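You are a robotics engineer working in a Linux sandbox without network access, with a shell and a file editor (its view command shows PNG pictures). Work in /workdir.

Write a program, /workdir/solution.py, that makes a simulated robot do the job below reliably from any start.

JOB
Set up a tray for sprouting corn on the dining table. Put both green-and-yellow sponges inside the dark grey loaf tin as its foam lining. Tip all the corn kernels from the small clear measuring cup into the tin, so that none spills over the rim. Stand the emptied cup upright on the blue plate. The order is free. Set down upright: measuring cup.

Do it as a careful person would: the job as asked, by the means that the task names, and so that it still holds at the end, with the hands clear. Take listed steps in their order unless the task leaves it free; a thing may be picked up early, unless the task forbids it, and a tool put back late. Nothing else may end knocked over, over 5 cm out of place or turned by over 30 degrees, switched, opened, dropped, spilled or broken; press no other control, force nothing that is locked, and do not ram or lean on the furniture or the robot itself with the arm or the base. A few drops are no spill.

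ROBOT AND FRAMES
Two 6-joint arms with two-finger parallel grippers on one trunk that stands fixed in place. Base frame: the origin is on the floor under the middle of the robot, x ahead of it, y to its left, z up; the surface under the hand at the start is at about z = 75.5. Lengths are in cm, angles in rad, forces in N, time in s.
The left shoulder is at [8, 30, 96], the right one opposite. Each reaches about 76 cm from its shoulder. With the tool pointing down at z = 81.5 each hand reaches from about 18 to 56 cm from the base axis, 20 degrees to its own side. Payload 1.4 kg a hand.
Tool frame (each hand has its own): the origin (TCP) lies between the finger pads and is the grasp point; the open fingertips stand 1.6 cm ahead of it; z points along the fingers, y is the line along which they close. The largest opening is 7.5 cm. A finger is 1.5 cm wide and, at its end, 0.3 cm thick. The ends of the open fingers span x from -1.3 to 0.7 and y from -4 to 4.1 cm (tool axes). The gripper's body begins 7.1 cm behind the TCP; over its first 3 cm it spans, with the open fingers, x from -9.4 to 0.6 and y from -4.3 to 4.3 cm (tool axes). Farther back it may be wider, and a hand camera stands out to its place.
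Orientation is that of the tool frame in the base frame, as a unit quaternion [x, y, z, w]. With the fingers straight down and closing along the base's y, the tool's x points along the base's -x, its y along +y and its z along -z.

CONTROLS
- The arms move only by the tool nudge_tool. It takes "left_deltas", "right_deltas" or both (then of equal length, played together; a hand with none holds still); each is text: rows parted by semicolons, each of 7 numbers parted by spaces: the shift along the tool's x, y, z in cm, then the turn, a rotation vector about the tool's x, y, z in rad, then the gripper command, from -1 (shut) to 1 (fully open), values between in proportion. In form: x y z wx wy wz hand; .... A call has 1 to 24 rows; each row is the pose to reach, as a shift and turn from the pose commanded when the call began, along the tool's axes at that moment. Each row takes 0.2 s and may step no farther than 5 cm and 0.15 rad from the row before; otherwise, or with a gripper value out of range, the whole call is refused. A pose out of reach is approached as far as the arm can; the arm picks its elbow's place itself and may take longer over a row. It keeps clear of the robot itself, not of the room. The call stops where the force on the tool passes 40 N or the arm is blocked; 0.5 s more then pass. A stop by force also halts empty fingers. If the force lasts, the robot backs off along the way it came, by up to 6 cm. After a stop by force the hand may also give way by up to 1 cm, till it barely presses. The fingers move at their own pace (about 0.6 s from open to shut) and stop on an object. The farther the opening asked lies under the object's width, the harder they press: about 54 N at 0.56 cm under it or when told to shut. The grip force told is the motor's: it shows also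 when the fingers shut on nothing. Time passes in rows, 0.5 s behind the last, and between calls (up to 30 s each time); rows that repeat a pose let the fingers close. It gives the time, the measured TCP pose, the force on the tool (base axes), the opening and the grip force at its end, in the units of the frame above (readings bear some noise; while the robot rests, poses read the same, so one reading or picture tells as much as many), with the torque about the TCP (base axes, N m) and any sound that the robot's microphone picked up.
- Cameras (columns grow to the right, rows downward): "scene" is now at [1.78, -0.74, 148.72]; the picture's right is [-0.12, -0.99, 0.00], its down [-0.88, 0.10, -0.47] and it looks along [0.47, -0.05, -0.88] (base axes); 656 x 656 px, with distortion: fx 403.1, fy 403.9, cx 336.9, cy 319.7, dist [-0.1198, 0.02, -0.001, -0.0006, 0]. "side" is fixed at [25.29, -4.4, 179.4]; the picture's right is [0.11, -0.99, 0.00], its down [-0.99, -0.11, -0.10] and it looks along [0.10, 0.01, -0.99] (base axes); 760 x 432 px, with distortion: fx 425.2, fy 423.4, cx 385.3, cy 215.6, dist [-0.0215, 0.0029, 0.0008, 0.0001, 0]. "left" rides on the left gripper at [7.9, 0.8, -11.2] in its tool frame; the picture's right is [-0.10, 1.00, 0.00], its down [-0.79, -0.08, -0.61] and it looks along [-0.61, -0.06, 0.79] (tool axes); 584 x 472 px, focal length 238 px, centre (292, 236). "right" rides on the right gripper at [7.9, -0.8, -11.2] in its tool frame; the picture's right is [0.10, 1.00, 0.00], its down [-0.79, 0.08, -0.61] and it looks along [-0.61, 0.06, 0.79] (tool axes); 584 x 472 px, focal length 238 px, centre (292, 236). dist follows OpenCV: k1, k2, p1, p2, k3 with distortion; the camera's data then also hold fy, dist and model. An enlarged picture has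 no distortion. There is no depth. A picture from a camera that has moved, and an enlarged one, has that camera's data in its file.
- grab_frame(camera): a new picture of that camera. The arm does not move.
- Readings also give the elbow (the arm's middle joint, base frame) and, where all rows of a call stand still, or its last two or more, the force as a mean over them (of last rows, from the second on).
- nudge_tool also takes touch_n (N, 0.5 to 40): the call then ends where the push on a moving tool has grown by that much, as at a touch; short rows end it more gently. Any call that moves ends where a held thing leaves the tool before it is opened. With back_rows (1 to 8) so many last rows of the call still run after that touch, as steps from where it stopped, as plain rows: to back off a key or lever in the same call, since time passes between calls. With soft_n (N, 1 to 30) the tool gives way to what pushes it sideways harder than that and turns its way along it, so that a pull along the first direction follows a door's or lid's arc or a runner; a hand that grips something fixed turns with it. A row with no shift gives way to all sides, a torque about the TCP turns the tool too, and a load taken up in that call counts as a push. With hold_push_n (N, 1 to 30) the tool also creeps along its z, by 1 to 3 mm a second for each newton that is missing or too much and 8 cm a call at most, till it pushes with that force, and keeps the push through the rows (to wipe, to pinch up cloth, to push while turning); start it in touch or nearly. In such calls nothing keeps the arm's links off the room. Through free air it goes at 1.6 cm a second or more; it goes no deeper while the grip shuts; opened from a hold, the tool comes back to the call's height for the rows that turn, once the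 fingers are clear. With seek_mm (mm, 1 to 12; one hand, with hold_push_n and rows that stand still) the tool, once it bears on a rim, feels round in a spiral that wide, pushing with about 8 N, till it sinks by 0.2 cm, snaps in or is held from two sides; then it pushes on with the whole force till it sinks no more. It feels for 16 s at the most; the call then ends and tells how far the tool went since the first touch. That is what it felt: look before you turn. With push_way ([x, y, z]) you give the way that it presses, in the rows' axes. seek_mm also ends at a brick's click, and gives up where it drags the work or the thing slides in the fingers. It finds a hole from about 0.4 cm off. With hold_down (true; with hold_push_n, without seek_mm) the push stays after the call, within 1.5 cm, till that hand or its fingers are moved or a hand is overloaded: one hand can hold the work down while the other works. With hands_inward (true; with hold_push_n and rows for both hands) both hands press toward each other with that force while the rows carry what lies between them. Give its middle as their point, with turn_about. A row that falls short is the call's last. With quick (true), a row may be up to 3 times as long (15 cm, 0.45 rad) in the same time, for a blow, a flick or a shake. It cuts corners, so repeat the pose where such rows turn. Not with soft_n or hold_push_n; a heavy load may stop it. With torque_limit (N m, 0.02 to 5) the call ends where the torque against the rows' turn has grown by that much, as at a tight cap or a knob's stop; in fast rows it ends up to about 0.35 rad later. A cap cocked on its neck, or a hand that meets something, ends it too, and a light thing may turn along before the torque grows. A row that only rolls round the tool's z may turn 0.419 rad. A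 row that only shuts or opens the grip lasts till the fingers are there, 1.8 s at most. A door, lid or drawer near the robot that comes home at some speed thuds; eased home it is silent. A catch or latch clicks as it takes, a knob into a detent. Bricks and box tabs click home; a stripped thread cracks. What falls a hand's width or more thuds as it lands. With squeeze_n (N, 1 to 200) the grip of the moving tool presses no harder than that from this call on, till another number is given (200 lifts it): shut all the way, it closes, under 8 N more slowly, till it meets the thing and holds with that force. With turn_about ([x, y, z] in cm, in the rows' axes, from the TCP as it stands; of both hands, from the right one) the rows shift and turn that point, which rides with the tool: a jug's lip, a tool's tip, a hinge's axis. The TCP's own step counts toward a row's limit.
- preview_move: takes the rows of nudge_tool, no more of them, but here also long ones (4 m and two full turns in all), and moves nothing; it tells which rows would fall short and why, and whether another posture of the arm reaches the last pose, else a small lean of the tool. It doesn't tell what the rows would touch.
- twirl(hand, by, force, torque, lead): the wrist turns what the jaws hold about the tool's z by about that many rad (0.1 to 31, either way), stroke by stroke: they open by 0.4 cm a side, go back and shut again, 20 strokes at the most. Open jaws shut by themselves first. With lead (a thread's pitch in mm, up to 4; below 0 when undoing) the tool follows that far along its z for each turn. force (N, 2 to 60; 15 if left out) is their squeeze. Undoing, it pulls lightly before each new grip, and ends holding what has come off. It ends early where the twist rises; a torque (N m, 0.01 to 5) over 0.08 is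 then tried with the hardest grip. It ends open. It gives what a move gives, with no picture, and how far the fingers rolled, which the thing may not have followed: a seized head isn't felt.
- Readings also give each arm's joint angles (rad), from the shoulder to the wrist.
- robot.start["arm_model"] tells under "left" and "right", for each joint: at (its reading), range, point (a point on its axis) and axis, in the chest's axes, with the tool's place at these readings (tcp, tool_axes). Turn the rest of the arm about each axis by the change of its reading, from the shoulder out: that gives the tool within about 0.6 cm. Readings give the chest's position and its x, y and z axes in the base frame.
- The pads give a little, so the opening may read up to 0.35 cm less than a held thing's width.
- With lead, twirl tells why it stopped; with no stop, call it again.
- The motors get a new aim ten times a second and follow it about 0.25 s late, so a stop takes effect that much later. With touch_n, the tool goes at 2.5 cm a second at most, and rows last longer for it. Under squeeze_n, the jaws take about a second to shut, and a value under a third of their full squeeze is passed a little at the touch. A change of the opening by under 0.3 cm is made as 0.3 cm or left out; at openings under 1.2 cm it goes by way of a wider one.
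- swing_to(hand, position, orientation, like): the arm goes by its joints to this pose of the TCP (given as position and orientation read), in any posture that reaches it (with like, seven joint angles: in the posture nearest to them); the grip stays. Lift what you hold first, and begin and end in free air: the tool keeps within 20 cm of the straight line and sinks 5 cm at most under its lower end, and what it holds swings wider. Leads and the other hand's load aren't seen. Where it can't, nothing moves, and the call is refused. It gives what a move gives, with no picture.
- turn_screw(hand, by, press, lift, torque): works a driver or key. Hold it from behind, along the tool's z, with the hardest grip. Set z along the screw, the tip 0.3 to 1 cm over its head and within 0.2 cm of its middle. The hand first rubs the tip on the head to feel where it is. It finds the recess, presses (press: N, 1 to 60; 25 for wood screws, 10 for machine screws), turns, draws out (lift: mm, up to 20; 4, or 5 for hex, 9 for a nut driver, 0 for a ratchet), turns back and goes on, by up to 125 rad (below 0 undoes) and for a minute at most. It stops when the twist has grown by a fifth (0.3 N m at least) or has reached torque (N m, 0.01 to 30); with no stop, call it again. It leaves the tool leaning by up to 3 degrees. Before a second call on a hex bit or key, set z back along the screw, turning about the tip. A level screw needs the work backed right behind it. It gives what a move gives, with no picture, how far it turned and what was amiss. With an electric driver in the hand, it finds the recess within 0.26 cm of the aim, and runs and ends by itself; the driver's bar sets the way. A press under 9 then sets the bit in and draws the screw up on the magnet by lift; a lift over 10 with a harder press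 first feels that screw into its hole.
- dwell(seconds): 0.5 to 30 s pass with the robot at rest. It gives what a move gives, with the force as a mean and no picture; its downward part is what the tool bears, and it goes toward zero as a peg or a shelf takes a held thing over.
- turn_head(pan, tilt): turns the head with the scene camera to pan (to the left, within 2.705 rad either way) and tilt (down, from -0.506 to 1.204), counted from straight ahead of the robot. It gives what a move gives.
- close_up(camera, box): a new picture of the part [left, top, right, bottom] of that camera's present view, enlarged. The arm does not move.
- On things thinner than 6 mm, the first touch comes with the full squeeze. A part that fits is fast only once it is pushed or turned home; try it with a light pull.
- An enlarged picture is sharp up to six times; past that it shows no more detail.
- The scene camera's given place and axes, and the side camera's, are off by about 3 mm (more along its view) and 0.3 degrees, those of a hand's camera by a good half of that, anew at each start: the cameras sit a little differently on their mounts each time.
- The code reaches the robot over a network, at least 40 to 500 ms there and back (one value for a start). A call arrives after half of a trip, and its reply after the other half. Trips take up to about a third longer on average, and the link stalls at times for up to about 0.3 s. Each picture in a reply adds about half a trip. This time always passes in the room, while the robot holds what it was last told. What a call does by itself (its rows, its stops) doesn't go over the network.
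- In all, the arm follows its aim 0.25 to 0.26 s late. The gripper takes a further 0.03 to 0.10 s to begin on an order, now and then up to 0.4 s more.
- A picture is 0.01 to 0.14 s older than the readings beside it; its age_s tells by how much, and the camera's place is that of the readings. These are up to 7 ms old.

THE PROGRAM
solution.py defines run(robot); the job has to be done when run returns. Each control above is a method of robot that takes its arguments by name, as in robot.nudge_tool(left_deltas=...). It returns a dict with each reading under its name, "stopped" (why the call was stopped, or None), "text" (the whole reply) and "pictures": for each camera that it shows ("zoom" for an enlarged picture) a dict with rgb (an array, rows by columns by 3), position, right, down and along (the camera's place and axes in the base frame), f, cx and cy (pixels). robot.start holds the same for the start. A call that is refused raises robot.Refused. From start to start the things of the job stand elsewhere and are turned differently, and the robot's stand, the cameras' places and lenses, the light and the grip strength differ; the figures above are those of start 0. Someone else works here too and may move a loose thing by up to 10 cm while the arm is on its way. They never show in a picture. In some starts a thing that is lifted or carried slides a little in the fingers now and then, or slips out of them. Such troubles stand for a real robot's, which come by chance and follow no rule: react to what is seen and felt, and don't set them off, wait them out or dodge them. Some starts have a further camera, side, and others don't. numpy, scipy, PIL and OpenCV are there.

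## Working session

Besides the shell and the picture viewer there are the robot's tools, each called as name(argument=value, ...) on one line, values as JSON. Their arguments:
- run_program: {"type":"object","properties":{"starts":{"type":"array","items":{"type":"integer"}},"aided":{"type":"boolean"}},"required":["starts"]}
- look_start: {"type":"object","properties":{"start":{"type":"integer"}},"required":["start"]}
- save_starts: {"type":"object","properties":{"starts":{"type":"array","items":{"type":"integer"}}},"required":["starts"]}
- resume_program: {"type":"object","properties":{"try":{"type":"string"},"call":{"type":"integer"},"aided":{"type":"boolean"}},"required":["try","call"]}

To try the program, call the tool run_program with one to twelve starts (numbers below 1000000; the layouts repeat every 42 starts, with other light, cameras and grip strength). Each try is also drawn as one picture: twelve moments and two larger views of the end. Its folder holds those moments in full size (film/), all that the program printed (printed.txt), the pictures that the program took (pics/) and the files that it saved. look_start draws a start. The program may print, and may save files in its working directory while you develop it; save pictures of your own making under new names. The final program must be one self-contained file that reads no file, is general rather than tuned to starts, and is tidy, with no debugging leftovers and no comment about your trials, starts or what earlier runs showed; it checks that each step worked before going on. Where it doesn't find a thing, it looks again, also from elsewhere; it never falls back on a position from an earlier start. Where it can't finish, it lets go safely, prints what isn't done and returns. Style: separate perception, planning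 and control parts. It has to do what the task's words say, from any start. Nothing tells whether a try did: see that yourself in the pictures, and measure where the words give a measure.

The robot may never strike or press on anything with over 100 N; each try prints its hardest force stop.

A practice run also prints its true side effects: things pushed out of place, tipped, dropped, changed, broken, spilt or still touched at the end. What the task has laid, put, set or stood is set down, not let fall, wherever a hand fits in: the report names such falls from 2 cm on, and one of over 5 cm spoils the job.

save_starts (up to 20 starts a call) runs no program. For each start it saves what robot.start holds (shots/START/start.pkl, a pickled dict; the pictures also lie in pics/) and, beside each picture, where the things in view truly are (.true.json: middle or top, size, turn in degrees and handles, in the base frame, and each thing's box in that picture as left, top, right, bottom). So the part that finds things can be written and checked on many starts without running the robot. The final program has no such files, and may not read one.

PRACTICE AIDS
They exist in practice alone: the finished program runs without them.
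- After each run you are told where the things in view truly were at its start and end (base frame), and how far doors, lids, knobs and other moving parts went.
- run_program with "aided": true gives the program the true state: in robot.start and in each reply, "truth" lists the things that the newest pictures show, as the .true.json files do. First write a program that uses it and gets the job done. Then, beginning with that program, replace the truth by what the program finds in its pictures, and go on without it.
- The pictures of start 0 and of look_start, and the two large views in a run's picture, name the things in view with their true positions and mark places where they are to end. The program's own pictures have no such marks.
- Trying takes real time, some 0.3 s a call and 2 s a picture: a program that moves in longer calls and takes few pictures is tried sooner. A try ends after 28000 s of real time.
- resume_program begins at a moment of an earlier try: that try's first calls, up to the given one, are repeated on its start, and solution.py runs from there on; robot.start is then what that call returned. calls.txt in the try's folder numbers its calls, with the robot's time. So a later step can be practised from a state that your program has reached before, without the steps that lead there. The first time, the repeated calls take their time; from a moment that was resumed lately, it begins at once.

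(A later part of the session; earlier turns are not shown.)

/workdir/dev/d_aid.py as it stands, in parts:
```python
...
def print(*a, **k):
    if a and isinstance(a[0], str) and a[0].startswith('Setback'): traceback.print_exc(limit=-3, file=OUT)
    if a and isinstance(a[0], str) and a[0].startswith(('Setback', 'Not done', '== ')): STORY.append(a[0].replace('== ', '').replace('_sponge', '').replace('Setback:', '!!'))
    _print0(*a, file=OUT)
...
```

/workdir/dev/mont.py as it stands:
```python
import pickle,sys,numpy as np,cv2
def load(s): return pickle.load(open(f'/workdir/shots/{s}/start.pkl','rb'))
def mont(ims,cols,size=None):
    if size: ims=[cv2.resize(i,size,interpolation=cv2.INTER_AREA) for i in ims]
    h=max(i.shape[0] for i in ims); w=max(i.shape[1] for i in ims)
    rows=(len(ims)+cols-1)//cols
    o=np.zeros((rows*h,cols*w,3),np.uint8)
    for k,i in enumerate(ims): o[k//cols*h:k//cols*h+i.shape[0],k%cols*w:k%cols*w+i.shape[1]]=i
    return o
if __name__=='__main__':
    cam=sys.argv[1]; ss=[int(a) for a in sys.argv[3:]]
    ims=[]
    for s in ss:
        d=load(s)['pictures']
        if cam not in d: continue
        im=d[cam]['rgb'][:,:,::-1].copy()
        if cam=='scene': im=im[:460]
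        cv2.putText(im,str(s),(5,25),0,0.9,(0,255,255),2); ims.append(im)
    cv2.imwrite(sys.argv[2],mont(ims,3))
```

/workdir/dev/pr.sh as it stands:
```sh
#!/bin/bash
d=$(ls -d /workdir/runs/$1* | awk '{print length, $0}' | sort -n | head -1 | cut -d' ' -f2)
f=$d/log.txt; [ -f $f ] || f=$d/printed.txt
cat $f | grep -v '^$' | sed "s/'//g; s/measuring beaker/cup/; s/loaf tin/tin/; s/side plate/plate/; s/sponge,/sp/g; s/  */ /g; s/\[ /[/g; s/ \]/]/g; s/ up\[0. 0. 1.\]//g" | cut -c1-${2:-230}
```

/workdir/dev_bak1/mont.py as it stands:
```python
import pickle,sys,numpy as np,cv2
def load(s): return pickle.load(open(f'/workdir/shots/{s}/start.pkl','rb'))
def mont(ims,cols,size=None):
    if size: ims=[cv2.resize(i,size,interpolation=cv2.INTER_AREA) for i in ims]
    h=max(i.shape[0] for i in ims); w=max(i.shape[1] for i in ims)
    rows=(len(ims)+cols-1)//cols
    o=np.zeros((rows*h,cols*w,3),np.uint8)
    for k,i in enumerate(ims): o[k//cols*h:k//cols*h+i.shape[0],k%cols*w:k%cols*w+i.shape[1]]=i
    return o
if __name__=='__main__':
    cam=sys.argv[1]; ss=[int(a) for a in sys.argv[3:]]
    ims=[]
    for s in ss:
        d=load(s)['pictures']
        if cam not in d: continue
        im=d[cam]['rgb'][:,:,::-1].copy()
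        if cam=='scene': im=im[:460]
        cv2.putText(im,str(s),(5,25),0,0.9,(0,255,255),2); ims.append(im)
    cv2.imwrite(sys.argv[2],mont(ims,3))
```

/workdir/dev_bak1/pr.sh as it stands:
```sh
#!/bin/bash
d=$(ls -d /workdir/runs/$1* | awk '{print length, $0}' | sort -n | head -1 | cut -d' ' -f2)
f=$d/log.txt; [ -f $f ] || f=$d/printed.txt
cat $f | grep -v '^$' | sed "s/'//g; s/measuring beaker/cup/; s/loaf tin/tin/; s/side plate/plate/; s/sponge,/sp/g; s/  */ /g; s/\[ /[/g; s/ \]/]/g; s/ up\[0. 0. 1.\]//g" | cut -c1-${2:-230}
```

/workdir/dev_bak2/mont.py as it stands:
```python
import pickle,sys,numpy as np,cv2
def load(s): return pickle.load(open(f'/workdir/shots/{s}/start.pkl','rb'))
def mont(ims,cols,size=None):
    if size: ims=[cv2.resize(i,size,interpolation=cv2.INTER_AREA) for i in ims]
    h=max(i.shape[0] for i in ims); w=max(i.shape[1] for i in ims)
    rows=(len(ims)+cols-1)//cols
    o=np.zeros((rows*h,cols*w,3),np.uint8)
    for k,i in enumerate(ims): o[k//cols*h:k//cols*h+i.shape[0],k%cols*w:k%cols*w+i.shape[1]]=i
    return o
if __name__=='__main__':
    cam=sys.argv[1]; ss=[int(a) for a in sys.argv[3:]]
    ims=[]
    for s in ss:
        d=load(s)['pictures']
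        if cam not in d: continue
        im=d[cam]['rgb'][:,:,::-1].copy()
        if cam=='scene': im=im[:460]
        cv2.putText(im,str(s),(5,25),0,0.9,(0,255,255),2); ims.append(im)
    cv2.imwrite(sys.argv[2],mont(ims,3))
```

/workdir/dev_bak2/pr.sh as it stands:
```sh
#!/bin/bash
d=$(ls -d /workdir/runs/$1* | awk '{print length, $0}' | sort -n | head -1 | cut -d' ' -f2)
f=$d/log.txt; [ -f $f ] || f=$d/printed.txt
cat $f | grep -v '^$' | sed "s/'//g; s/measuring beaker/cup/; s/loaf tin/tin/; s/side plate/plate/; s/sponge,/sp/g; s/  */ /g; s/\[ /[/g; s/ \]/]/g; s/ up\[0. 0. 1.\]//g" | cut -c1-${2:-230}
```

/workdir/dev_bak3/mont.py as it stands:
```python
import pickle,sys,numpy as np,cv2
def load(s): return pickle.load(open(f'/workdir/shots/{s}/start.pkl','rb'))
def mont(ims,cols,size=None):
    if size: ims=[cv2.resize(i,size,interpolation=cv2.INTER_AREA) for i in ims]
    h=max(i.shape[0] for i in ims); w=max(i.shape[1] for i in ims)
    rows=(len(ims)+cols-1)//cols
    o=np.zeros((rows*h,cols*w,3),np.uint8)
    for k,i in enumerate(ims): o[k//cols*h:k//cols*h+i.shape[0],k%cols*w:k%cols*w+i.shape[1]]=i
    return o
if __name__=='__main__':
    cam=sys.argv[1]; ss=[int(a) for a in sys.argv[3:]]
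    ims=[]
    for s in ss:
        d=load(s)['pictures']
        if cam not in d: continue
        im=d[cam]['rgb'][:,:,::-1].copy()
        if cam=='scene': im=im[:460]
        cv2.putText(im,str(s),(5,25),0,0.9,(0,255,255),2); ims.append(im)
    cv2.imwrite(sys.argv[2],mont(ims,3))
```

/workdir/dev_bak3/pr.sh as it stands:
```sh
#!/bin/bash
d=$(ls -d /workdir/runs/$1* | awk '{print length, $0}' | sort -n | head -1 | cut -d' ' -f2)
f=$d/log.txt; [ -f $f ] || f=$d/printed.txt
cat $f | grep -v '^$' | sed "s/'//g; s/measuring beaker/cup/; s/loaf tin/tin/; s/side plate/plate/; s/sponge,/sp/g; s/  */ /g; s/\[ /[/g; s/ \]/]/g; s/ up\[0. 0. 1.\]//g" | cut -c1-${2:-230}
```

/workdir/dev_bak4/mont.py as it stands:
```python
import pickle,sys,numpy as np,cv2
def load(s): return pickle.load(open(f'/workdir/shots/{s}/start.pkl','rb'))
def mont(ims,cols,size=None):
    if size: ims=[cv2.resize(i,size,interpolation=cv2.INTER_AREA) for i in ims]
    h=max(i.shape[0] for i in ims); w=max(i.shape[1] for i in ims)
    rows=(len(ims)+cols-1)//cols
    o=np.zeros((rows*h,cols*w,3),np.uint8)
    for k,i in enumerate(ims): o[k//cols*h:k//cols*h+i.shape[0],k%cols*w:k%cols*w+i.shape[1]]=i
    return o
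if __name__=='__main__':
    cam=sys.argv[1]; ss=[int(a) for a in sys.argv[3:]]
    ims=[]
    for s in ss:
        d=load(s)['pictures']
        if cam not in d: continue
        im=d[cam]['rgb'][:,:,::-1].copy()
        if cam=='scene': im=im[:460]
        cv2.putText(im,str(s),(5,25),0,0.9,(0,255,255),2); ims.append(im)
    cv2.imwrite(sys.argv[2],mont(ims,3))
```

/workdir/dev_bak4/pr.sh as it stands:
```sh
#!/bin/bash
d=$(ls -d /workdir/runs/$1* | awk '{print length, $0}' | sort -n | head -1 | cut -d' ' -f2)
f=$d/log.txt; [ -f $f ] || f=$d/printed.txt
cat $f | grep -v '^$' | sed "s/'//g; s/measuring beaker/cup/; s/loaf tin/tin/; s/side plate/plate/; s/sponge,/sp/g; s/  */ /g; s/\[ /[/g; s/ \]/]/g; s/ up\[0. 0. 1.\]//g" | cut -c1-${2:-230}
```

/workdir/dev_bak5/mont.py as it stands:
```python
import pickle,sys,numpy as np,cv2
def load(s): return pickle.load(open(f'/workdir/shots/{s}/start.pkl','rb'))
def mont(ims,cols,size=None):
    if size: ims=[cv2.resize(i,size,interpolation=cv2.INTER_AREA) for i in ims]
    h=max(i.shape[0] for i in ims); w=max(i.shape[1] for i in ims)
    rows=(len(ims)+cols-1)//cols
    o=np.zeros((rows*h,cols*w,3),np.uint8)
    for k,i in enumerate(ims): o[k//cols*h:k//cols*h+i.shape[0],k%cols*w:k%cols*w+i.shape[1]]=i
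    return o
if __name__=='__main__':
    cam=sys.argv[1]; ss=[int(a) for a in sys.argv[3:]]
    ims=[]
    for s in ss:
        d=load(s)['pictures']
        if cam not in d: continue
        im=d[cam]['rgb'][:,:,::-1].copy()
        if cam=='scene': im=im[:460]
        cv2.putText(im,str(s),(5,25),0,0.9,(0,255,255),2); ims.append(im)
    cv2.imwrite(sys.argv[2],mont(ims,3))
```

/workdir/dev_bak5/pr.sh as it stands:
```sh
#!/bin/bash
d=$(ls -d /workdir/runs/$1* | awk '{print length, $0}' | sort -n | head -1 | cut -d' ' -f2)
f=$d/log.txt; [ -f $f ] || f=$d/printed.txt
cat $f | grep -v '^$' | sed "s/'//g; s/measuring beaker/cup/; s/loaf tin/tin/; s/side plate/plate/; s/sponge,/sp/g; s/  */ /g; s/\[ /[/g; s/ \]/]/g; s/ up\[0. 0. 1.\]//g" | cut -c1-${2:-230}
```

run_program(starts=[276,286,288,257,260,267,269,273,279,264,262,258], aided=true)

```text
start 276: the program ran to its end; ended at 306 s after 181 calls; force stops 0; side effects: none; picture: runs/044_start276/film.png
truly, at the start (base frame, cm): sponge middle [60.2, -8.9, 77.1]; loaf tin middle [57.0, -24.0, 79.0], turned -180.0 degrees; sponge middle [79.1, -32.9, 77.1]; measuring beaker middle [38.9, -31.6, 79.3], turned 127.0 degrees; side plate middle [30.6, -10.2, 76.6], turned 174.0 degrees; salt shaker middle [39.3, -44.5, 81.5], turned 180.0 degrees; pepper shaker middle [39.3, -49.7, 81.5], turned 180.0 degrees; serving turntable middle [50.0, -47.0, 77.7], turned to -0.0 degrees (shut 0.0, open 360.0)
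truly, at the end (base frame, cm): sponge middle [60.6, -24.0, 78.0]; loaf tin middle [57.1, -24.0, 79.0], turned 180.0 degrees; sponge middle [51.8, -23.9, 78.1]; measuring beaker middle [30.3, -10.7, 79.8], turned 131.0 degrees; side plate middle [30.6, -10.2, 76.6], turned 174.0 degrees
truly, parts that move: serving turntable turns from 0 (shut) to 360 (open) degrees: -0 at the start, -0 to -0 on the way, -0 at the end
take lay release slide slide slide take lay release take_cup pour stand_cup

start 286: the program ran to its end; ended at 265 s after 185 calls; force stops 0; side effects: sponge was let fall 2 cm into its place; picture: runs/044_start286/film.png
truly, at the start (base frame, cm): sponge middle [52.1, -10.6, 77.1]; loaf tin middle [57.0, -24.0, 79.0], turned -180.0 degrees; sponge middle [77.8, -35.9, 77.1]; measuring beaker middle [37.3, -32.4, 79.3], turned -85.0 degrees; side plate middle [32.7, -13.0, 76.6], turned 91.0 degrees; salt shaker middle [39.3, -44.5, 81.5], turned 180.0 degrees; pepper shaker middle [39.3, -49.7, 81.5], turned 180.0 degrees; serving turntable middle [50.0, -47.0, 77.7], turned to -0.0 degrees (shut 0.0, open 360.0)
truly, at the end (base frame, cm): sponge middle [52.1, -24.0, 78.1]; loaf tin middle [57.0, -24.0, 79.0], turned 180.0 degrees; sponge middle [61.9, -23.5, 77.5]; measuring beaker middle [32.8, -13.1, 79.8], turned -60.0 degrees; side plate middle [32.7, -13.0, 76.6], turned 91.0 degrees
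truly, parts that move: serving turntable turns from 0 (shut) to 360 (open) degrees: -0 at the start, -0 to -0 on the way, -0 at the end
take lay release slide slide slide take lay release take_cup pour stand_cup

start 288: the program ran to its end; ended at 215 s after 149 calls; force stops 0; side effects: sponge was let fall 2 cm into its place; picture: runs/044_start288/film.png
truly, at the start (base frame, cm): sponge middle [51.8, -6.9, 77.1]; loaf tin middle [57.0, -24.0, 79.0], turned -180.0 degrees; sponge middle [70.1, -37.9, 77.1]; measuring beaker middle [39.1, -31.8, 79.3], turned -2.0 degrees; side plate middle [29.4, -11.3, 76.6], turned -177.0 degrees; salt shaker middle [39.3, -44.5, 81.5], turned 180.0 degrees; pepper shaker middle [39.3, -49.7, 81.5], turned 180.0 degrees; serving turntable middle [50.0, -47.0, 77.7], turned to -0.0 degrees (shut 0.0, open 360.0)
truly, at the end (base frame, cm): sponge middle [52.6, -24.0, 78.1]; loaf tin middle [57.0, -24.0, 79.0], turned 180.0 degrees; sponge middle [61.8, -23.8, 77.5]; measuring beaker middle [30.1, -10.8, 79.8], turned 10.0 degrees; side plate middle [29.4, -11.3, 76.6], turned -177.0 degrees
truly, parts that move: serving turntable turns from 0 (shut) to 360 (open) degrees: -0 at the start, -0 to -0 on the way, -0 at the end
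take lay release slide take lay release take_cup pour stand_cup

start 257: the program ran to its end; ended at 303 s after 176 calls; force stops 0; side effects: none; picture: runs/044_start257/film.png
truly, at the start (base frame, cm): sponge middle [58.4, -7.2, 77.1]; loaf tin middle [57.0, -24.0, 79.0], turned -180.0 degrees; sponge middle [77.5, -29.1, 77.1]; measuring beaker middle [40.4, -27.7, 79.3], turned 94.0 degrees; side plate middle [31.0, -12.0, 76.6], turned -180.0 degrees; salt shaker middle [39.3, -44.5, 81.5], turned 180.0 degrees; pepper shaker middle [39.3, -49.7, 81.5], turned 180.0 degrees; serving turntable middle [50.0, -47.0, 77.7], turned to -0.0 degrees (shut 0.0, open 360.0)
truly, at the end (base frame, cm): sponge middle [52.1, -24.0, 78.1]; loaf tin middle [57.0, -24.0, 79.0], turned -180.0 degrees; sponge middle [60.8, -24.0, 77.5]; measuring beaker middle [31.3, -11.1, 79.8], turned 145.0 degrees; side plate middle [31.0, -12.0, 76.6], turned 180.0 degrees
truly, parts that move: serving turntable turns from 0 (shut) to 360 (open) degrees: -0 at the start, -0 to -0 on the way, -0 at the end
slide take lay release slide slide take lay release take_cup pour stand_cup

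start 260: the program ran to its end; ended at 221 s after 148 calls; force stops 0; side effects: none; picture: runs/044_start260/film.png
truly, at the start (base frame, cm): sponge middle [44.3, 0.7, 77.1]; loaf tin middle [57.3, -4.9, 79.0], turned -135.0 degrees; sponge middle [72.6, 12.1, 77.1]; measuring beaker middle [51.3, -25.2, 79.3], turned -172.0 degrees; side plate middle [29.4, -15.4, 76.6], turned -152.0 degrees; salt shaker middle [59.3, -32.0, 81.5], turned -135.0 degrees; pepper shaker middle [62.9, -35.6, 81.5], turned -135.0 degrees; serving turntable middle [68.6, -26.2, 77.7], turned to -0.0 degrees (shut 0.0, open 360.0)
truly, at the end (base frame, cm): sponge middle [54.3, -7.9, 78.1]; loaf tin middle [57.3, -5.0, 79.0], turned -135.0 degrees; sponge middle [60.9, -1.3, 78.1]; measuring beaker middle [29.6, -14.7, 79.8], turned -159.0 degrees; side plate middle [29.4, -15.4, 76.6], turned -152.0 degrees
truly, parts that move: serving turntable turns from 0 (shut) to 360 (open) degrees: -0 at the start, -0 to -0 on the way, -0 at the end
take lay release slide take lay release take_cup pour stand_cup

start 267: the program ran to its end; ended at 248 s after 153 calls; force stops 0; side effects: none; picture: runs/044_start267/film.png
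truly, at the start (base frame, cm): sponge middle [34.6, 2.9, 77.1]; loaf tin middle [55.4, -2.3, 79.0], turned -141.0 degrees; sponge middle [68.9, 14.3, 77.1]; measuring beaker middle [48.0, -21.1, 79.3], turned 28.0 degrees; side plate middle [24.8, -10.1, 76.6], turned 45.0 degrees; salt shaker middle [55.7, -28.5, 81.5], turned -135.0 degrees; pepper shaker middle [59.4, -32.1, 81.5], turned -135.0 degrees; serving turntable middle [65.1, -22.6, 77.7], turned to -0.0 degrees (shut 0.0, open 360.0)
truly, at the end (base frame, cm): sponge middle [52.6, -4.6, 78.1]; loaf tin middle [55.4, -2.3, 79.0], turned -141.0 degrees; sponge middle [59.5, 1.0, 78.1]; measuring beaker middle [24.9, -9.8, 79.8], turned 56.0 degrees; side plate middle [24.8, -10.1, 76.6], turned 45.0 degrees
truly, parts that move: serving turntable turns from 0 (shut) to 360 (open) degrees: -0 at the start, -0 to -0 on the way, -0 at the end
take lay release slide take lay release take_cup pour stand_cup

start 269: the program ran to its end; ended at 265 s after 176 calls; force stops 0; side effects: none; picture: runs/044_start269/film.png
truly, at the start (base frame, cm): sponge middle [47.4, 3.0, 77.1]; loaf tin middle [60.9, -4.7, 79.0], turned 52.0 degrees; sponge middle [73.7, 13.3, 77.1]; measuring beaker middle [50.9, -25.2, 79.3], turned -86.0 degrees; side plate middle [29.9, -11.5, 76.6], turned -141.0 degrees; salt shaker middle [59.3, -32.0, 81.5], turned -135.0 degrees; pepper shaker middle [62.9, -35.6, 81.5], turned -135.0 degrees; serving turntable middle [68.6, -26.2, 77.7], turned to -0.0 degrees (shut 0.0, open 360.0)
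truly, at the end (base frame, cm): sponge middle [63.7, -1.0, 78.1]; loaf tin middle [60.9, -4.7, 79.0], turned 52.0 degrees; sponge middle [58.3, -8.0, 78.1]; measuring beaker middle [29.2, -11.7, 79.8], turned -54.0 degrees; side plate middle [29.9, -11.5, 76.6], turned -141.0 degrees
truly, parts that move: serving turntable turns from 0 (shut) to 360 (open) degrees: -0 at the start, -0 to -0 on the way, -0 at the end
take lay release slide slide take lay release take_cup pour stand_cup

start 273: the program ran to its end; ended at 321 s after 171 calls; force stops 0; side effects: none; picture: runs/044_start273/film.png
truly, at the start (base frame, cm): sponge middle [41.8, -0.2, 77.1]; loaf tin middle [57.3, -4.9, 79.0], turned -135.0 degrees; sponge middle [73.5, 4.8, 77.1]; measuring beaker middle [51.2, -23.9, 79.3], turned 178.0 degrees; side plate middle [30.0, -12.3, 76.6], turned 142.0 degrees; salt shaker middle [59.3, -32.0, 81.5], turned -135.0 degrees; pepper shaker middle [62.9, -35.6, 81.5], turned -135.0 degrees; serving turntable middle [68.6, -26.2, 77.7], turned to -0.0 degrees (shut 0.0, open 360.0)
truly, at the end (base frame, cm): sponge middle [53.8, -8.5, 78.1]; loaf tin middle [57.3, -5.0, 79.0], turned -135.0 degrees; sponge middle [60.3, -2.0, 78.1]; measuring beaker middle [31.0, -12.4, 79.8], turned -163.0 degrees; side plate middle [30.0, -12.3, 76.6], turned 142.0 degrees
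truly, parts that move: serving turntable turns from 0 (shut) to 360 (open) degrees: -0 at the start, -0 to -0 on the way, -0 at the end
take lay release slide slide take lay release take_cup pour stand_cup

start 279: the program ran to its end; ended at 317 s after 232 calls; force stops 2, the hardest at 40 N; side effects: egg water cup tipped; picture: runs/044_start279/film.png
truly, at the start (base frame, cm): sponge middle [51.9, 6.5, 77.1]; loaf tin middle [57.3, -7.8, 79.0], turned 44.0 degrees; sponge middle [76.3, 15.6, 77.1]; measuring beaker middle [51.4, -26.9, 79.3], turned -132.0 degrees; side plate middle [31.1, -14.8, 76.6], turned 136.0 degrees; salt shaker middle [59.3, -32.0, 81.5], turned -135.0 degrees; pepper shaker middle [62.9, -35.6, 81.5], turned -135.0 degrees; serving turntable middle [68.6, -26.2, 77.7], turned to -0.0 degrees (shut 0.0, open 360.0)
truly, at the end (base frame, cm): sponge middle [54.0, -10.9, 77.9]; loaf tin middle [57.3, -7.8, 79.0], turned 44.0 degrees; sponge middle [60.7, -4.5, 77.9]; measuring beaker middle [70.4, -24.1, 80.5], turned 31.0 degrees; side plate middle [31.1, -14.8, 76.6], turned 136.0 degrees
truly, parts that move: serving turntable turns from 0 (shut) to 360 (open) degrees: -0 at the start, -0 to -0 on the way, 0 at the end
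take lay release slide take lay release take_cup pour stand_cup !! no way to the plate. let_go put_down take_cup !! the cup is not where it was. let_go !! the cup is out of reach. take_cup !! the cup is not where it was. let_go Not done: the cup was not found.

start 264: the program ran to its end; ended at 246 s after 172 calls; force stops 0; side effects: none; picture: runs/044_start264/film.png
truly, at the start (base frame, cm): sponge middle [45.6, 5.7, 77.1]; loaf tin middle [57.3, -4.9, 79.0], turned -135.0 degrees; sponge middle [77.1, 15.2, 77.1]; measuring beaker middle [48.1, -21.4, 79.3], turned 84.0 degrees; side plate middle [30.3, -15.5, 76.6], turned 57.0 degrees; salt shaker middle [59.3, -32.0, 81.5], turned -135.0 degrees; pepper shaker middle [62.9, -35.6, 81.5], turned -135.0 degrees; serving turntable middle [68.6, -26.2, 77.7], turned to -0.0 degrees (shut 0.0, open 360.0)
truly, at the end (base frame, cm): sponge middle [54.1, -8.2, 78.1]; loaf tin middle [57.3, -5.0, 79.0], turned -135.0 degrees; sponge middle [61.2, -1.1, 78.1]; measuring beaker middle [30.5, -15.3, 79.8], turned 84.0 degrees; side plate middle [30.3, -15.5, 76.6], turned 57.0 degrees
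truly, parts that move: serving turntable turns from 0 (shut) to 360 (open) degrees: -0 at the start, -0 to -0 on the way, -0 at the end
take lay release slide slide take lay release take_cup pour stand_cup

start 262: the program ran to its end; ended at 283 s after 163 calls; force stops 0; side effects: none; picture: runs/044_start262/film.png
truly, at the start (base frame, cm): sponge middle [48.7, 6.2, 77.1]; loaf tin middle [57.3, -4.9, 79.0], turned -135.0 degrees; sponge middle [73.1, 9.9, 77.1]; measuring beaker middle [46.0, -20.9, 79.3], turned -157.0 degrees; side plate middle [30.4, -14.8, 76.6], turned -135.0 degrees; salt shaker middle [59.3, -32.0, 81.5], turned -135.0 degrees; pepper shaker middle [62.9, -35.6, 81.5], turned -135.0 degrees; serving turntable middle [68.6, -26.2, 77.7], turned to -0.0 degrees (shut 0.0, open 360.0)
truly, at the end (base frame, cm): sponge middle [54.2, -8.1, 78.1]; loaf tin middle [57.3, -5.0, 79.0], turned -135.0 degrees; sponge middle [61.0, -1.2, 78.1]; measuring beaker middle [30.6, -14.5, 79.8], turned -164.0 degrees; side plate middle [30.4, -14.8, 76.6], turned -135.0 degrees
truly, parts that move: serving turntable turns from 0 (shut) to 360 (open) degrees: -0 at the start, -0 to -0 on the way, -0 at the end
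take lay release slide slide take lay release take_cup pour stand_cup

start 258: the program ran to its end; ended at 244 s after 167 calls; force stops 0; side effects: none; picture: runs/044_start258/film.png
truly, at the start (base frame, cm): sponge middle [42.8, 8.0, 77.1]; loaf tin middle [57.3, 2.1, 79.0], turned -135.0 degrees; sponge middle [75.8, 22.2, 77.1]; measuring beaker middle [52.2, -16.5, 79.3], turned -59.0 degrees; side plate middle [29.0, -6.6, 76.6], turned 53.0 degrees; salt shaker middle [59.3, -24.9, 81.5], turned -135.0 degrees; pepper shaker middle [62.9, -28.5, 81.5], turned -135.0 degrees; serving turntable middle [68.6, -19.1, 77.7], turned to -0.0 degrees (shut 0.0, open 360.0)
truly, at the end (base frame, cm): sponge middle [54.2, -1.0, 78.1]; loaf tin middle [57.3, 2.1, 79.0], turned -135.0 degrees; sponge middle [60.5, 5.3, 78.0]; measuring beaker middle [29.4, -7.4, 79.8], turned 9.0 degrees; side plate middle [29.0, -6.6, 76.6], turned 53.0 degrees
truly, parts that move: serving turntable turns from 0 (shut) to 360 (open) degrees: -0 at the start, -0 to -0 on the way, -0 at the end
take lay release slide slide take lay release take_cup pour stand_cup
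```

```bash
cd /workdir/dev; ./pr.sh 044_start279 400 | sed -n '/^== take_cup/,$p' | sed 's/(sp \[[^)]*)//g; s/, ,/,/g' | grep -v " zoom " | cut -c1-220 | head -120
```

```text
== take_cup ([0.3 0. 5.3] yaw180 up[-0.67 0. -0.74], [50.54 -27.07 75.5] yaw-120)
 t193.0 right n31 at[49.16 -27.29 117.06] off[-0.05 -0.27 0.31] [-0.7 -0.6 -0.4] F[-2.9 0.4 -3.3] w7.5 gf0.1 room0.14
 t195.0 right n7 at[50.86 -27.74 90.3] off[0.47 -0.41 0.5] [-0.6 -1. -0.3] F[-3.4 0.5 1.5] w7.5 gf0.0 room0.14
 shot 76 right cup [, (tin, [57.3, -7.8, 79.0], 0, 44.0), (cup, [51.4, -26.9, 79.3], 0, -132.0), (plate, [31.1, -14.8, 76.6], 0, 136.0)]
 -> cup (0.1s) seen [51.77 -27.24 76.14] yaw-120 up[-0.01 -0. 1.] upright [51.59 -27.25 76.13] shift [1.05 -0.18 0.63] moved False
 t197.1 right n6 at[51.1 -27.44 86.28] off[0.13 -0.34 0.35] [-0.7 -0.6 -0.4] F[-1.3 -0.1 2.4] w7.5 gf0.0 room0.13
 shot 77 right cup [, (tin, [57.3, -7.8, 79.0], 0, 44.0), (cup, [51.4, -26.9, 79.3], 0, -132.0), (plate, [31.1, -14.8, 76.6], 0, 136.0)]
 -> cup (0.1s) seen [51.43 -27.15 76.14] yaw-120 up[-0.01 -0. 1.] upright [51.32 -27.16 76.14] shift [0.77 -0.09 0.64] moved False
 t199.4 right n7 at[51.22 -27.3 81.34] off[0.18 -0.22 0.25] [-0.4 -0.3 -0.1] F[-2. 0. 2.4] w7.5 gf0.1 room0.13
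 shot 78 right cup [, (tin, [57.3, -7.8, 79.0], 0, 44.0), (cup, [51.4, -26.9, 79.3], 0, -132.0), (plate, [31.1, -14.8, 76.6], 0, 136.0)]
 -> cup (0.1s) seen [50.99 -27.06 76.03] yaw-120 up[-0.01 0. 1.] upright [50.94 -27.05 76.03] shift [0.4 0.02 0.53] moved False
 t202.2 right n1 at[51.15 -27.26 81.19] off[0.11 -0.18 0.1] [-0.3 -0.2 -0.2] F[-0.9 -0.2 0.7] w4.83 gf12.8 room0.13
 t204.1 right n6 at[50.81 -27.11 89.57] off[-0.34 0.15 -1.12] [0.2 1.5 0.1] F[2.2 -1.8 -3.7] w4.83 gf13.3 room0.13
== pour ([0.3 0. 5.3] yaw180 up[-0.67 0. -0.74])
 shot 79 right held_cup [, (tin, [57.3, -7.8, 79.0], 0, 44.0), (cup, [51.2, -27.0, 87.5], 3, -132.0), (plate, [31.1, -14.8, 76.6], 0, 136.0)]
 -> held_cup (0.3s) [-3.32 -0. 4.14] yaw180 up[0.67 0. -0.74]
 t207.6 right n11 at[51.63 -15.8 89.96] off[0.98 -0.1 -0.34] [0. -3.3 -0.7] F[-13.1 1.8 -2.9] w4.83 gf12.6 room0.07
 shot 80 scene tin [, (tin, [57.3, -7.8, 79.0], 0, 44.0), (cup, [52.3, -16.1, 88.8], 3, -88.0), (plate, [31.1, -14.8, 76.6], 0, 136.0)]
 fits [(1.0, 0.79), (1.0, 0.8)]
 shot 81 right tin [, (tin, [57.3, -7.8, 79.0], 0, 44.0), (cup, [52.3, -16.1, 88.8], 3, -88.0), (plate, [31.1, -14.8, 76.6], 0, 136.0)]
 -> tin (0.3s) seen [58.11 -7.14 75.85] yaw45 up[-0.05 -0. 1.] upright [57.38 -7.18 75.51] shift [0.99 0.72 0.01] moved False
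 t213.2 right n22 at[57.47 -12.68 87.24] off[0.07 -0.19 -0.63] [0. 1. -0.3] F[8.2 2.2 -1.] w4.83 gf12.5 room0.74
 shot 82 scene tin [, (tin, [57.3, -7.8, 79.0], 0, 44.0), (cup, [58.7, -14.3, 85.7], 66, -104.0), (plate, [31.1, -14.8, 76.6], 0, 136.0)]
 fits [(1.0, 0.84), (1.0, 0.84)]
 shot 83 right tin [, (tin, [57.3, -7.8, 79.0], 0, 44.0), (cup, [58.3, -14.5, 85.3], 66, -103.0), (plate, [31.1, -14.8, 76.6], 0, 136.0)]
 -> tin (0.6s) seen [58.58 -6.54 77.25] yaw43 up[-0.06 -0.04 1.] upright [57.99 -6.97 76.95] shift [1.6 0.93 1.45] moved False
 t217.5 right n14 at[57.57 -11.94 86.55] off[-0.14 -0.13 -1.14] [-0.2 1.5 0.1] F[5.7 2.6 -1.2] w4.82 gf12.0 room0.67
 t221.1 right n15 at[57.31 -11.09 87.82] off[0.19 0. 0.44] [0.4 -0.1 0.2] F[1.3 0.2 1.3] w4.82 gf11.9 room0.38
 t225.3 right n18 at[56.11 -10.61 86.64] off[0.08 -0.12 0.5] [0.3 -0.1 0.1] F[-1. -1.6 2.8] w4.82 gf12.6 room0.24
 t229.2 right n11 at[56.35 -10.45 86.67] off[0.22 -0.07 0.59] [0.3 -0.3 0.2] F[-0.5 -2.1 -0.1] w4.82 gf12.5 room0.24
 t236.3 right n30 at[55.33 -13.89 89.58] off[0.01 0.16 0.36] [-0.8 -0.6 0.] F[0.7 0.2 0.5] w4.78 gf10.4 room0.27
 t238.1 right n6 at[54.22 -14.77 89.27] off[2.67 0.22 -0.45] [-0.6 -9.5 0.3] F[-18.1 4.8 -3.3] w4.78 gf10.8 room0.02
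== stand_cup ([0.3 0. 5.3] yaw180 up[-0.67 0. -0.74])
 shot 84 right held_cup [, (tin, [57.3, -7.8, 79.0], 0, 44.0), (cup, [54.6, -15.0, 87.8], 9, -85.0), (plate, [31.1, -14.8, 76.6], 0, 136.0)]
 -> held_cup (0.3s) [-3.44 0.31 3.31] yaw-180 up[0.71 -0.05 -0.7]
Traceback (most recent call last):
 File "solution.py", line 1992, in f
 r = f0(self, *a, **k)
 File "solution.py", line 1918, in stand_cup
 grip, way, cup = self.carry_plan(arm, arm.planner.to_plate, taken, "no way to the plate")
 ~~~~~~~~~~~~~~~^^^^^^^^^^^^^^^^^^^^^^^^^^^^^^^^^^^^^^^^^^^^^^^^^^^^^^^^^
 File "solution.py", line 1871, in carry_plan
 raise Setback(complaint)
<run_path>.Setback: no way to the plate
Setback: no way to the plate.
== let_go ()
== put_down ()
 t240.8 right n7 at[54.32 -14.83 91.85] off[1.05 0.24 -0.49] [0. -2.8 0.1] F[10.9 0.5 0.1] w4.78 gf11.0 room0.12
 t243.0 right n8 at[59.82 -14.81 91.23] off[4.97 0.23 0.26] [0. -16.9 0.3] F[-10.5 4.3 -6.] w4.77 gf9.9 room0.02
 TEXT right joints allow a turn about the tools z of: [0.698, -0.175] / stops so far: 1, the hardest at 40 N / stopped in row 2 (right hand): the force on the tool passed its limit at 40 N (the readings are from after th
 t243.9 right n21 at[59.95 -14.51 89.42] off[0. 0. 0.] [0. 0. 0.] F[-2.9 0.9 -1.5] w4.75 gf8.6 room0.09
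 t245.4 right n4 at[59.51 -14.59 89.06] off[-0.44 -0.08 0.44] [0. 1.5 -0.2] F[0.6 0.9 -1.] w4.74 gf14.3 room0.12
 t246.8 right n4 at[59.45 -14.57 88.41] off[-0.5 -0.06 0.59] [0.1 1.3 -0.1] F[-3.5 0.5 -0.7] w4.72 gf14.7 room0.15
 t248.5 right n4 at[59.44 -14.48 88.34] off[-0.51 0.03 1.32] [0.4 0.9 -0.1] F[14.1 -0.5 0.8] w4.69 gf12.2 room0.17
 t249.9 right n4 at[59.68 -14.55 89.9] off[-0.27 -0.04 1.86] [0.3 -0.4 -0.] F[-13.2 0.4 -0.6] w4.69 gf12.6 room0.14
 t250.9 right n1 at[59.7 -14.57 89.9] off[-0.25 -0.06 1.86] [0.2 -0.5 -0.1] F[-9.1 0.8 -0.7] w7.49 gf0.1 room0.14
 TEXT right joints allow a turn about the tools z of: [0.698, 0.0] / stops so far: 2, the hardest at 40 N / stopped in row 7 (right hand): the force on the tool passed its limit at 40 N (the readings are from after the s
 t252.8 right n14 at[59.9 -14.54 92.22] off[0. 0. 0.] [0. 0. 0.] F[3.6 1.1 -1.4] w7.49 gf0.1 room0.09
 t258.2 right n32 at[35.32 -30.62 133.06] off[-0.78 0.29 0.88] [0.2 -1.4 0.7] F[1.3 -0.6 4.6] w7.49 gf0.1 room0.60
 t260.4 right n8 at[26.83 -44.56 133.52] off[-0.64 0.11 0.43] [0.5 -1.1 0.4] F[-0.3 0. 1.4] w7.49 gf0.1 room0.64
 shot 85 scene survey [, (tin, [57.3, -7.8, 79.0], 0, 44.0), (cup, [70.4, -24.1, 80.5], 86, 31.0), (plate, [31.1, -14.8, 76.6], 0, 136.0)]
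 shot 89 scene survey [, (tin, [57.3, -7.8, 79.0], 0, 44.0), (cup, [70.4, -24.1, 80.5], 86, 31.0), (plate, [31.1, -14.8, 76.6], 0, 136.0)]
 shot 93 scene survey [, (tin, [57.3, -7.8, 79.0], 0, 44.0), (cup, [70.4, -24.1, 80.5], 86, 31.0), (plate, [31.1, -14.8, 76.6], 0, 136.0)]
 -> survey (2.0s) tin [56.38 -7.91 75.5] yaw44 | plate [30.3 -14.99 75.5] yaw-0 | cup [36.33 -82.32 75.5] yaw-0 corn True | sp [53.38 -11.2 77.74] yaw136 up[0. -0.05 1.] | sp [59.94 -4.75 77.69] yaw135 up[0.02 -0.07 1.]
== take_cup ([-0.3 0. 5.3] yaw180 up[0.88 0. -0.47], [36.33 -82.32 75.5] yaw-8)
 t274.6 right n19 at[37.51 -82.94 100.49] off[1.47 -0.66 10.69] [-11.9 -9.4 5.1] F[-4.8 9.1 13.7] w7.42 gf0.1 room0.39
 shot 97 right cup [, (tin, [57.3, -7.8, 79.0], 0, 44.0), (cup, [70.4, -24.1, 80.5], 86, 31.0), (plate, [31.1, -14.8, 76.6], 0, 136.0)]
 -> cup (0.1s) None
Traceback (most recent call last):
 File "solution.py", line 1876, in take_cup
 seen = in_place(self.eyes.cup(arm, cup), "the cup")
 File "solution.py", line 1618, in in_place
 expect(sighting is not None and not sighting.moved, f"{name} is not where it was")
 ~~~~~~^^^^^^^^^^^^^^^^^^^^^^^^^^^^^^^^^^^^^^^^^^^^^^^^^^^^^^^^^^^^^^^^^^^^^^^^^^^^
 File "solution.py", line 1613, in expect
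 raise Setback(complaint)
<run_path>.Setback: the cup is not where it was
Setback: the cup is not where it was.
== let_go ()
 t278.5 right n15 at[37.04 -82.09 106.2] off[0.04 -0.01 -0.79] [1.8 -0.1 0.5] F[5. -15.2 4.7] w7.49 gf0.1 room0.23
 t283.2 right n20 at[27.54 -44.77 133.27] off[0.07 -0.1 0.18] [-0.5 -0. 0.2] F[-1.2 -2.9 5.2] w7.49 gf0.1 room0.64
 shot 98 scene survey [, (tin, [57.3, -7.8, 79.0], 0, 44.0), (cup, [70.4, -24.1, 80.5], 86, 31.0), (plate, [31.1, -14.8, 76.6], 0, 136.0)]
 -> survey (0.8s) tin [56.39 -7.92 75.5] yaw44 | plate [30.28 -14.99 75.5] yaw-0 | cup [109.66 -47.04 75.5] yaw-0 corn True | sp [53.4 -11.22 77.74] yaw136 up[0. -0.05 1.] | sp [59.93 -4.74 77.69] yaw135 up[0.02 -0.07 1.
Traceback (most recent call last):
 File "solution.py", line 1643, in do
 step()
 ~~~~^^
 File "solution.py", line 1862, in empty_cup
 raise Setback("the cup is out of reach")
<run_path>.Setback: the cup is out of reach
Setback: the cup is out of reach.
== let_go ()
 shot 101 scene survey [, (tin, [57.3, -7.8, 79.0], 0, 44.0), (cup, [70.4, -24.1, 80.5], 86, 31.0), (plate, [31.1, -14.8, 76.6], 0, 136.0)]
 -> survey (0.8s) tin [56.39 -7.93 75.5] yaw44 | plate [30.29 -14.98 75.5] yaw-0 | cup [109.66 -47.02 75.5] yaw-0 corn True | sp [53.4 -11.23 77.74] yaw136 up[0. -0.05 1.] | sp [59.94 -4.76 77.69] yaw135 up[0.02 -0.07 1.
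Traceback (most recent call last):
 File "solution.py", line 1643, in do
 step()
 ~~~~^^
 File "solution.py", line 1862, in empty_cup
 raise Setback("the cup is out of reach")
<run_path>.Setback: the cup is out of reach
Setback: the cup is out of reach.
== let_go ()
 shot 104 scene survey [, (tin, [57.3, -7.8, 79.0], 0, 44.0), (cup, [70.4, -24.1, 80.5], 86, 31.0), (plate, [31.1, -14.8, 76.6], 0, 136.0)]
 shot 108 scene survey [, (tin, [57.3, -7.8, 79.0], 0, 44.0), (cup, [70.4, -24.1, 80.5], 86, 31.0), (plate, [31.1, -14.8, 76.6], 0, 136.0)]
 shot 112 scene survey [, (tin, [57.3, -7.8, 79.0], 0, 44.0), (cup, [70.4, -24.1, 80.5], 86, 31.0), (plate, [31.1, -14.8, 76.6], 0, 136.0)]
 -> survey (2.0s) tin [56.4 -7.93 75.5] yaw44 | plate [30.29 -14.98 75.5] yaw-0 | cup [37.2 -85.39 75.5] yaw-0 corn True | sp [53.41 -11.23 77.74] yaw136 up[0. -0.05 1.] | sp [59.93 -4.75 77.69] yaw135 up[0.02 -0.07 1.]
== take_cup ([-0.3 0. 5.3] yaw180 up[0.88 0. -0.47], [37.2 -85.39 75.5] yaw-15)
 t299.1 right n19 at[39.39 -85.18 100.79] off[2.48 0.13 10.99] [-11.6 -9.3 7.5] F[-5.6 14.6 12.4] w7.42 gf0.0 room0.49
 shot 116 right cup [, (tin, [57.3, -7.8, 79.0], 0, 44.0), (cup, [70.4, -24.1, 80.5], 86, 31.0), (plate, [31.1, -14.8, 76.6], 0, 136.0)]
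 -> cup (0.1s) None
Traceback (most recent call last):
 File "solution.py", line 1876, in take_cup
 seen = in_place(self.eyes.cup(arm, cup), "the cup")
 File "solution.py", line 1618, in in_place
 expect(sighting is not None and not sighting.moved, f"{name} is not where it was")
 ~~~~~~^^^^^^^^^^^^^^^^^^^^^^^^^^^^^^^^^^^^^^^^^^^^^^^^^^^^^^^^^^^^^^^^^^^^^^^^^^^^
 File "solution.py", line 1613, in expect
 raise Setback(complaint)
<run_path>.Setback: the cup is not where it was
```

View /workdir/runs/044_start279/film.png

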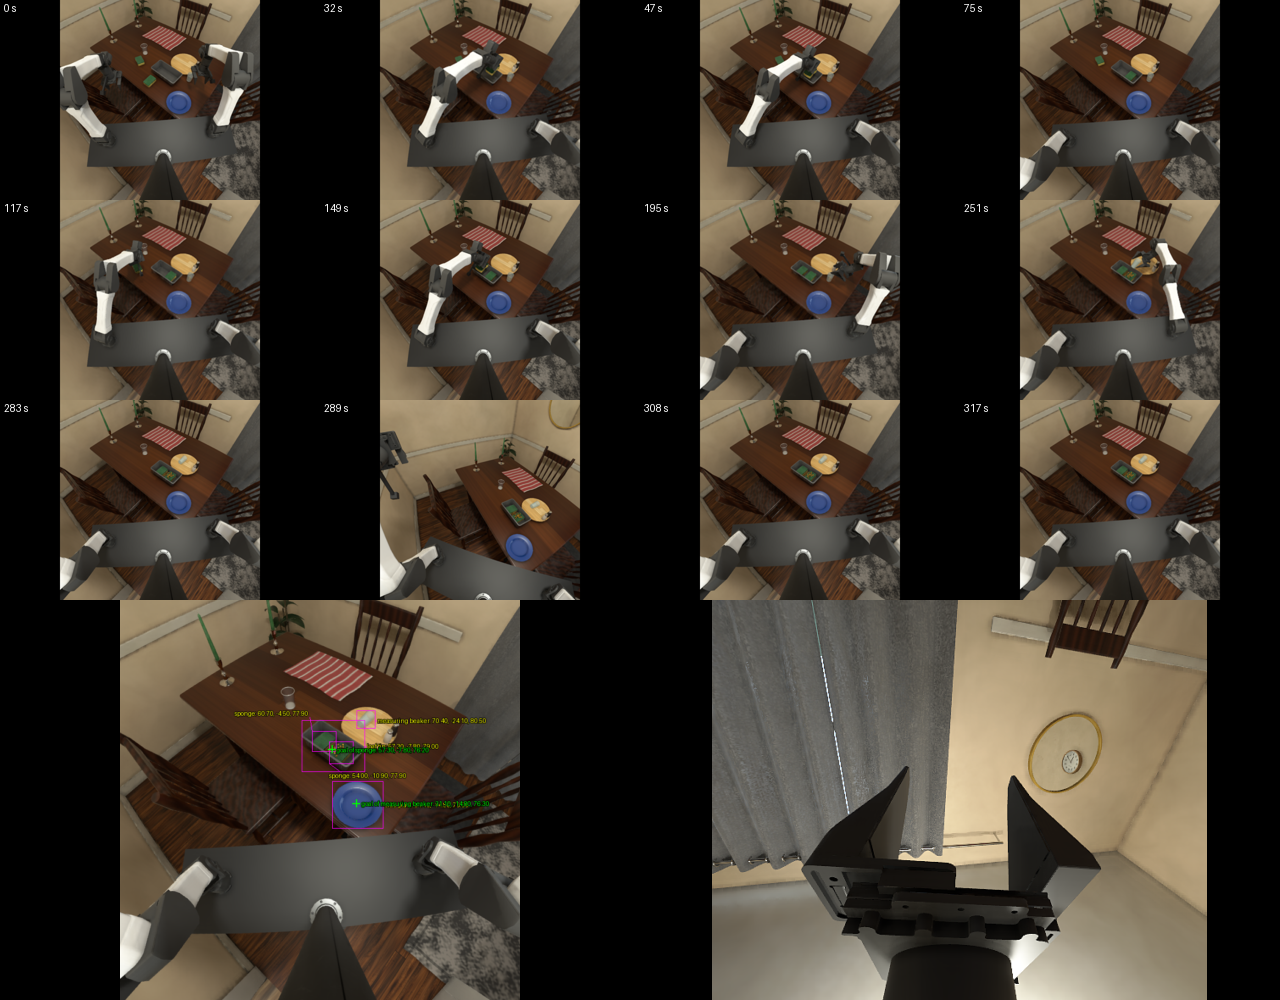

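```bash
cd /workdir/dev; grep -n "TEXT" ../runs/044_start279/log.txt | cut -c1-420; head -c 600 ../runs/044_start279/calls.txt; echo; awk -F'[ ,]' '1' ../runs/044_start279/calls.txt | cut -c1-110 | sed -n 128,170p; python3 - <<'E'
import pickle,numpy as np
np.set_printoptions(precision=2,suppress=True,linewidth=200)
L=pickle.load(open('/workdir/runs/044_start279/log.pkl','rb'))
for i in range(76,86): print(i,L[i]['tag'],L[i]['arms']['right']['q'],L[i]['arms']['right']['tool'][1][:,2],L[i]['arms']['right']['tool'][1][:,0])
from mont import load
print(np.array(load(0)['arm_model']['right']['range']))
E
```

```text
271:   TEXT right joints allow a turn about the tool's z of: [0.698, -0.175] / stops so far: 1, the hardest at 40 N / stopped in row 2 (right hand): the force on the tool passed its limit at 40 N (the readings are from after the stop); the commanded pose is now the measured one
278:   TEXT right joints allow a turn about the tool's z of: [0.698, 0.0] / stops so far: 2, the hardest at 40 N / stopped in row 7 (right hand): the force on the tool passed its limit at 40 N (the readings are from after the stop); the commanded pose is now the measured one
1 0.1 s grab_frame
2 0.5 s grab_frame
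3 0.7 s grab_frame
4 5.0 s nudge_tool
5 9.3 s nudge_tool
6 9.5 s grab_frame
7 10.2 s close_up
8 10.5 s close_up
9 10.8 s close_up
10 17.4 s nudge_tool
11 17.5 s grab_frame
12 19.9 s nudge_tool
13 20.0 s grab_frame
14 21.4 s nudge_tool
15 21.5 s grab_frame
16 23.1 s nudge_tool
17 23.2 s grab_frame
18 24.6 s nudge_tool
19 26.4 s nudge_tool
20 26.6 s grab_frame
21 32.4 s nudge_tool
22 32.5 s grab_frame
23 32.8 s grab_frame
24 33.0 s grab_frame
25 36.5 s nudge_tool
26 36.6 s grab_frame
27 36.9 s grab_frame
28 37.2 s grab_frame
29 39.0 s nudge_tool
30 39.2 s gr
128 171.1 s nudge_tool
129 176.5 s nudge_tool
130 178.2 s nudge_tool
131 178.3 s grab_frame
132 183.8 s nudge_tool
133 185.0 s nudge_tool
134 185.1 s grab_frame
135 186.1 s close_up
136 186.3 s close_up
137 193.0 s nudge_tool
138 195.0 s nudge_tool
139 195.2 s grab_frame
140 197.1 s nudge_tool
141 197.2 s grab_frame
142 199.4 s nudge_tool
143 199.5 s grab_frame
144 202.2 s nudge_tool
145 204.1 s nudge_tool
146 204.2 s grab_frame
147 207.6 s nudge_tool
148 207.7 s grab_frame
149 207.9 s grab_frame
150 213.2 s nudge_tool
151 213.3 s grab_frame
152 213.6 s grab_frame
153 217.5 s nudge_tool
154 221.1 s nudge_tool
155 225.3 s nudge_tool
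156 226.4 s dwell
157 229.2 s nudge_tool
158 230.8 s dwell
159 236.3 s nudge_tool
160 238.1 s nudge_tool
161 238.3 s grab_frame
162 240.8 s nudge_tool
163 243.0 s nudge_tool
164 243.9 s nudge_tool
165 245.4 s nudge_tool
166 246.8 s nudge_tool
167 248.5 s nudge_tool
168 249.9 s nudge_tool
169 250.9 s nudge_tool
170 252.8 s nudge_tool
76 cup [-0.26  0.51  0.    1.8   0.58  0.87  1.92] [ 0.35  0.57 -0.74] [0.36 0.65 0.67]
77 cup [-0.26  0.6   0.    1.84  0.46  0.87  1.93] [ 0.34  0.58 -0.74] [0.37 0.64 0.67]
78 cup [-0.25  0.73  0.    1.86  0.31  0.86  1.93] [ 0.34  0.59 -0.74] [0.36 0.64 0.68]
79 held_cup [-0.25  0.54  0.    1.78  0.6   0.86  1.93] [ 0.32  0.59 -0.74] [0.38 0.64 0.67]
80 tin [0.01 1.04 0.   0.88 1.39 0.86 1.24] [-0.12  0.65 -0.75] [-0.22  0.72  0.66]
81 tin [0.01 1.04 0.   0.88 1.39 0.86 1.24] [-0.12  0.65 -0.75] [-0.22  0.72  0.66]
82 tin [0.33 0.7  0.   1.39 0.54 1.85 1.33] [ 0.53 -0.1  -0.84] [-0.38  0.86 -0.35]
83 tin [0.33 0.7  0.   1.39 0.54 1.85 1.33] [ 0.53 -0.1  -0.84] [-0.38  0.86 -0.35]
84 held_cup [0.03 1.12 0.   0.72 1.35 0.89 1.25] [-0.06  0.63 -0.77] [-0.31  0.72  0.62]
85 survey [-0.59 -0.51  0.    1.29  0.91  1.58  0.01] [ 0.82 -0.56 -0.13] [-0.1   0.08 -0.99]
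[[-2.58  3.02]
 [-1.54  2.06]
 [ 0.    0.  ]
 [ 0.03  3.05]
 [-1.54  1.54]
 [ 0.03  3.11]
 [-2.06  2.06]]
```

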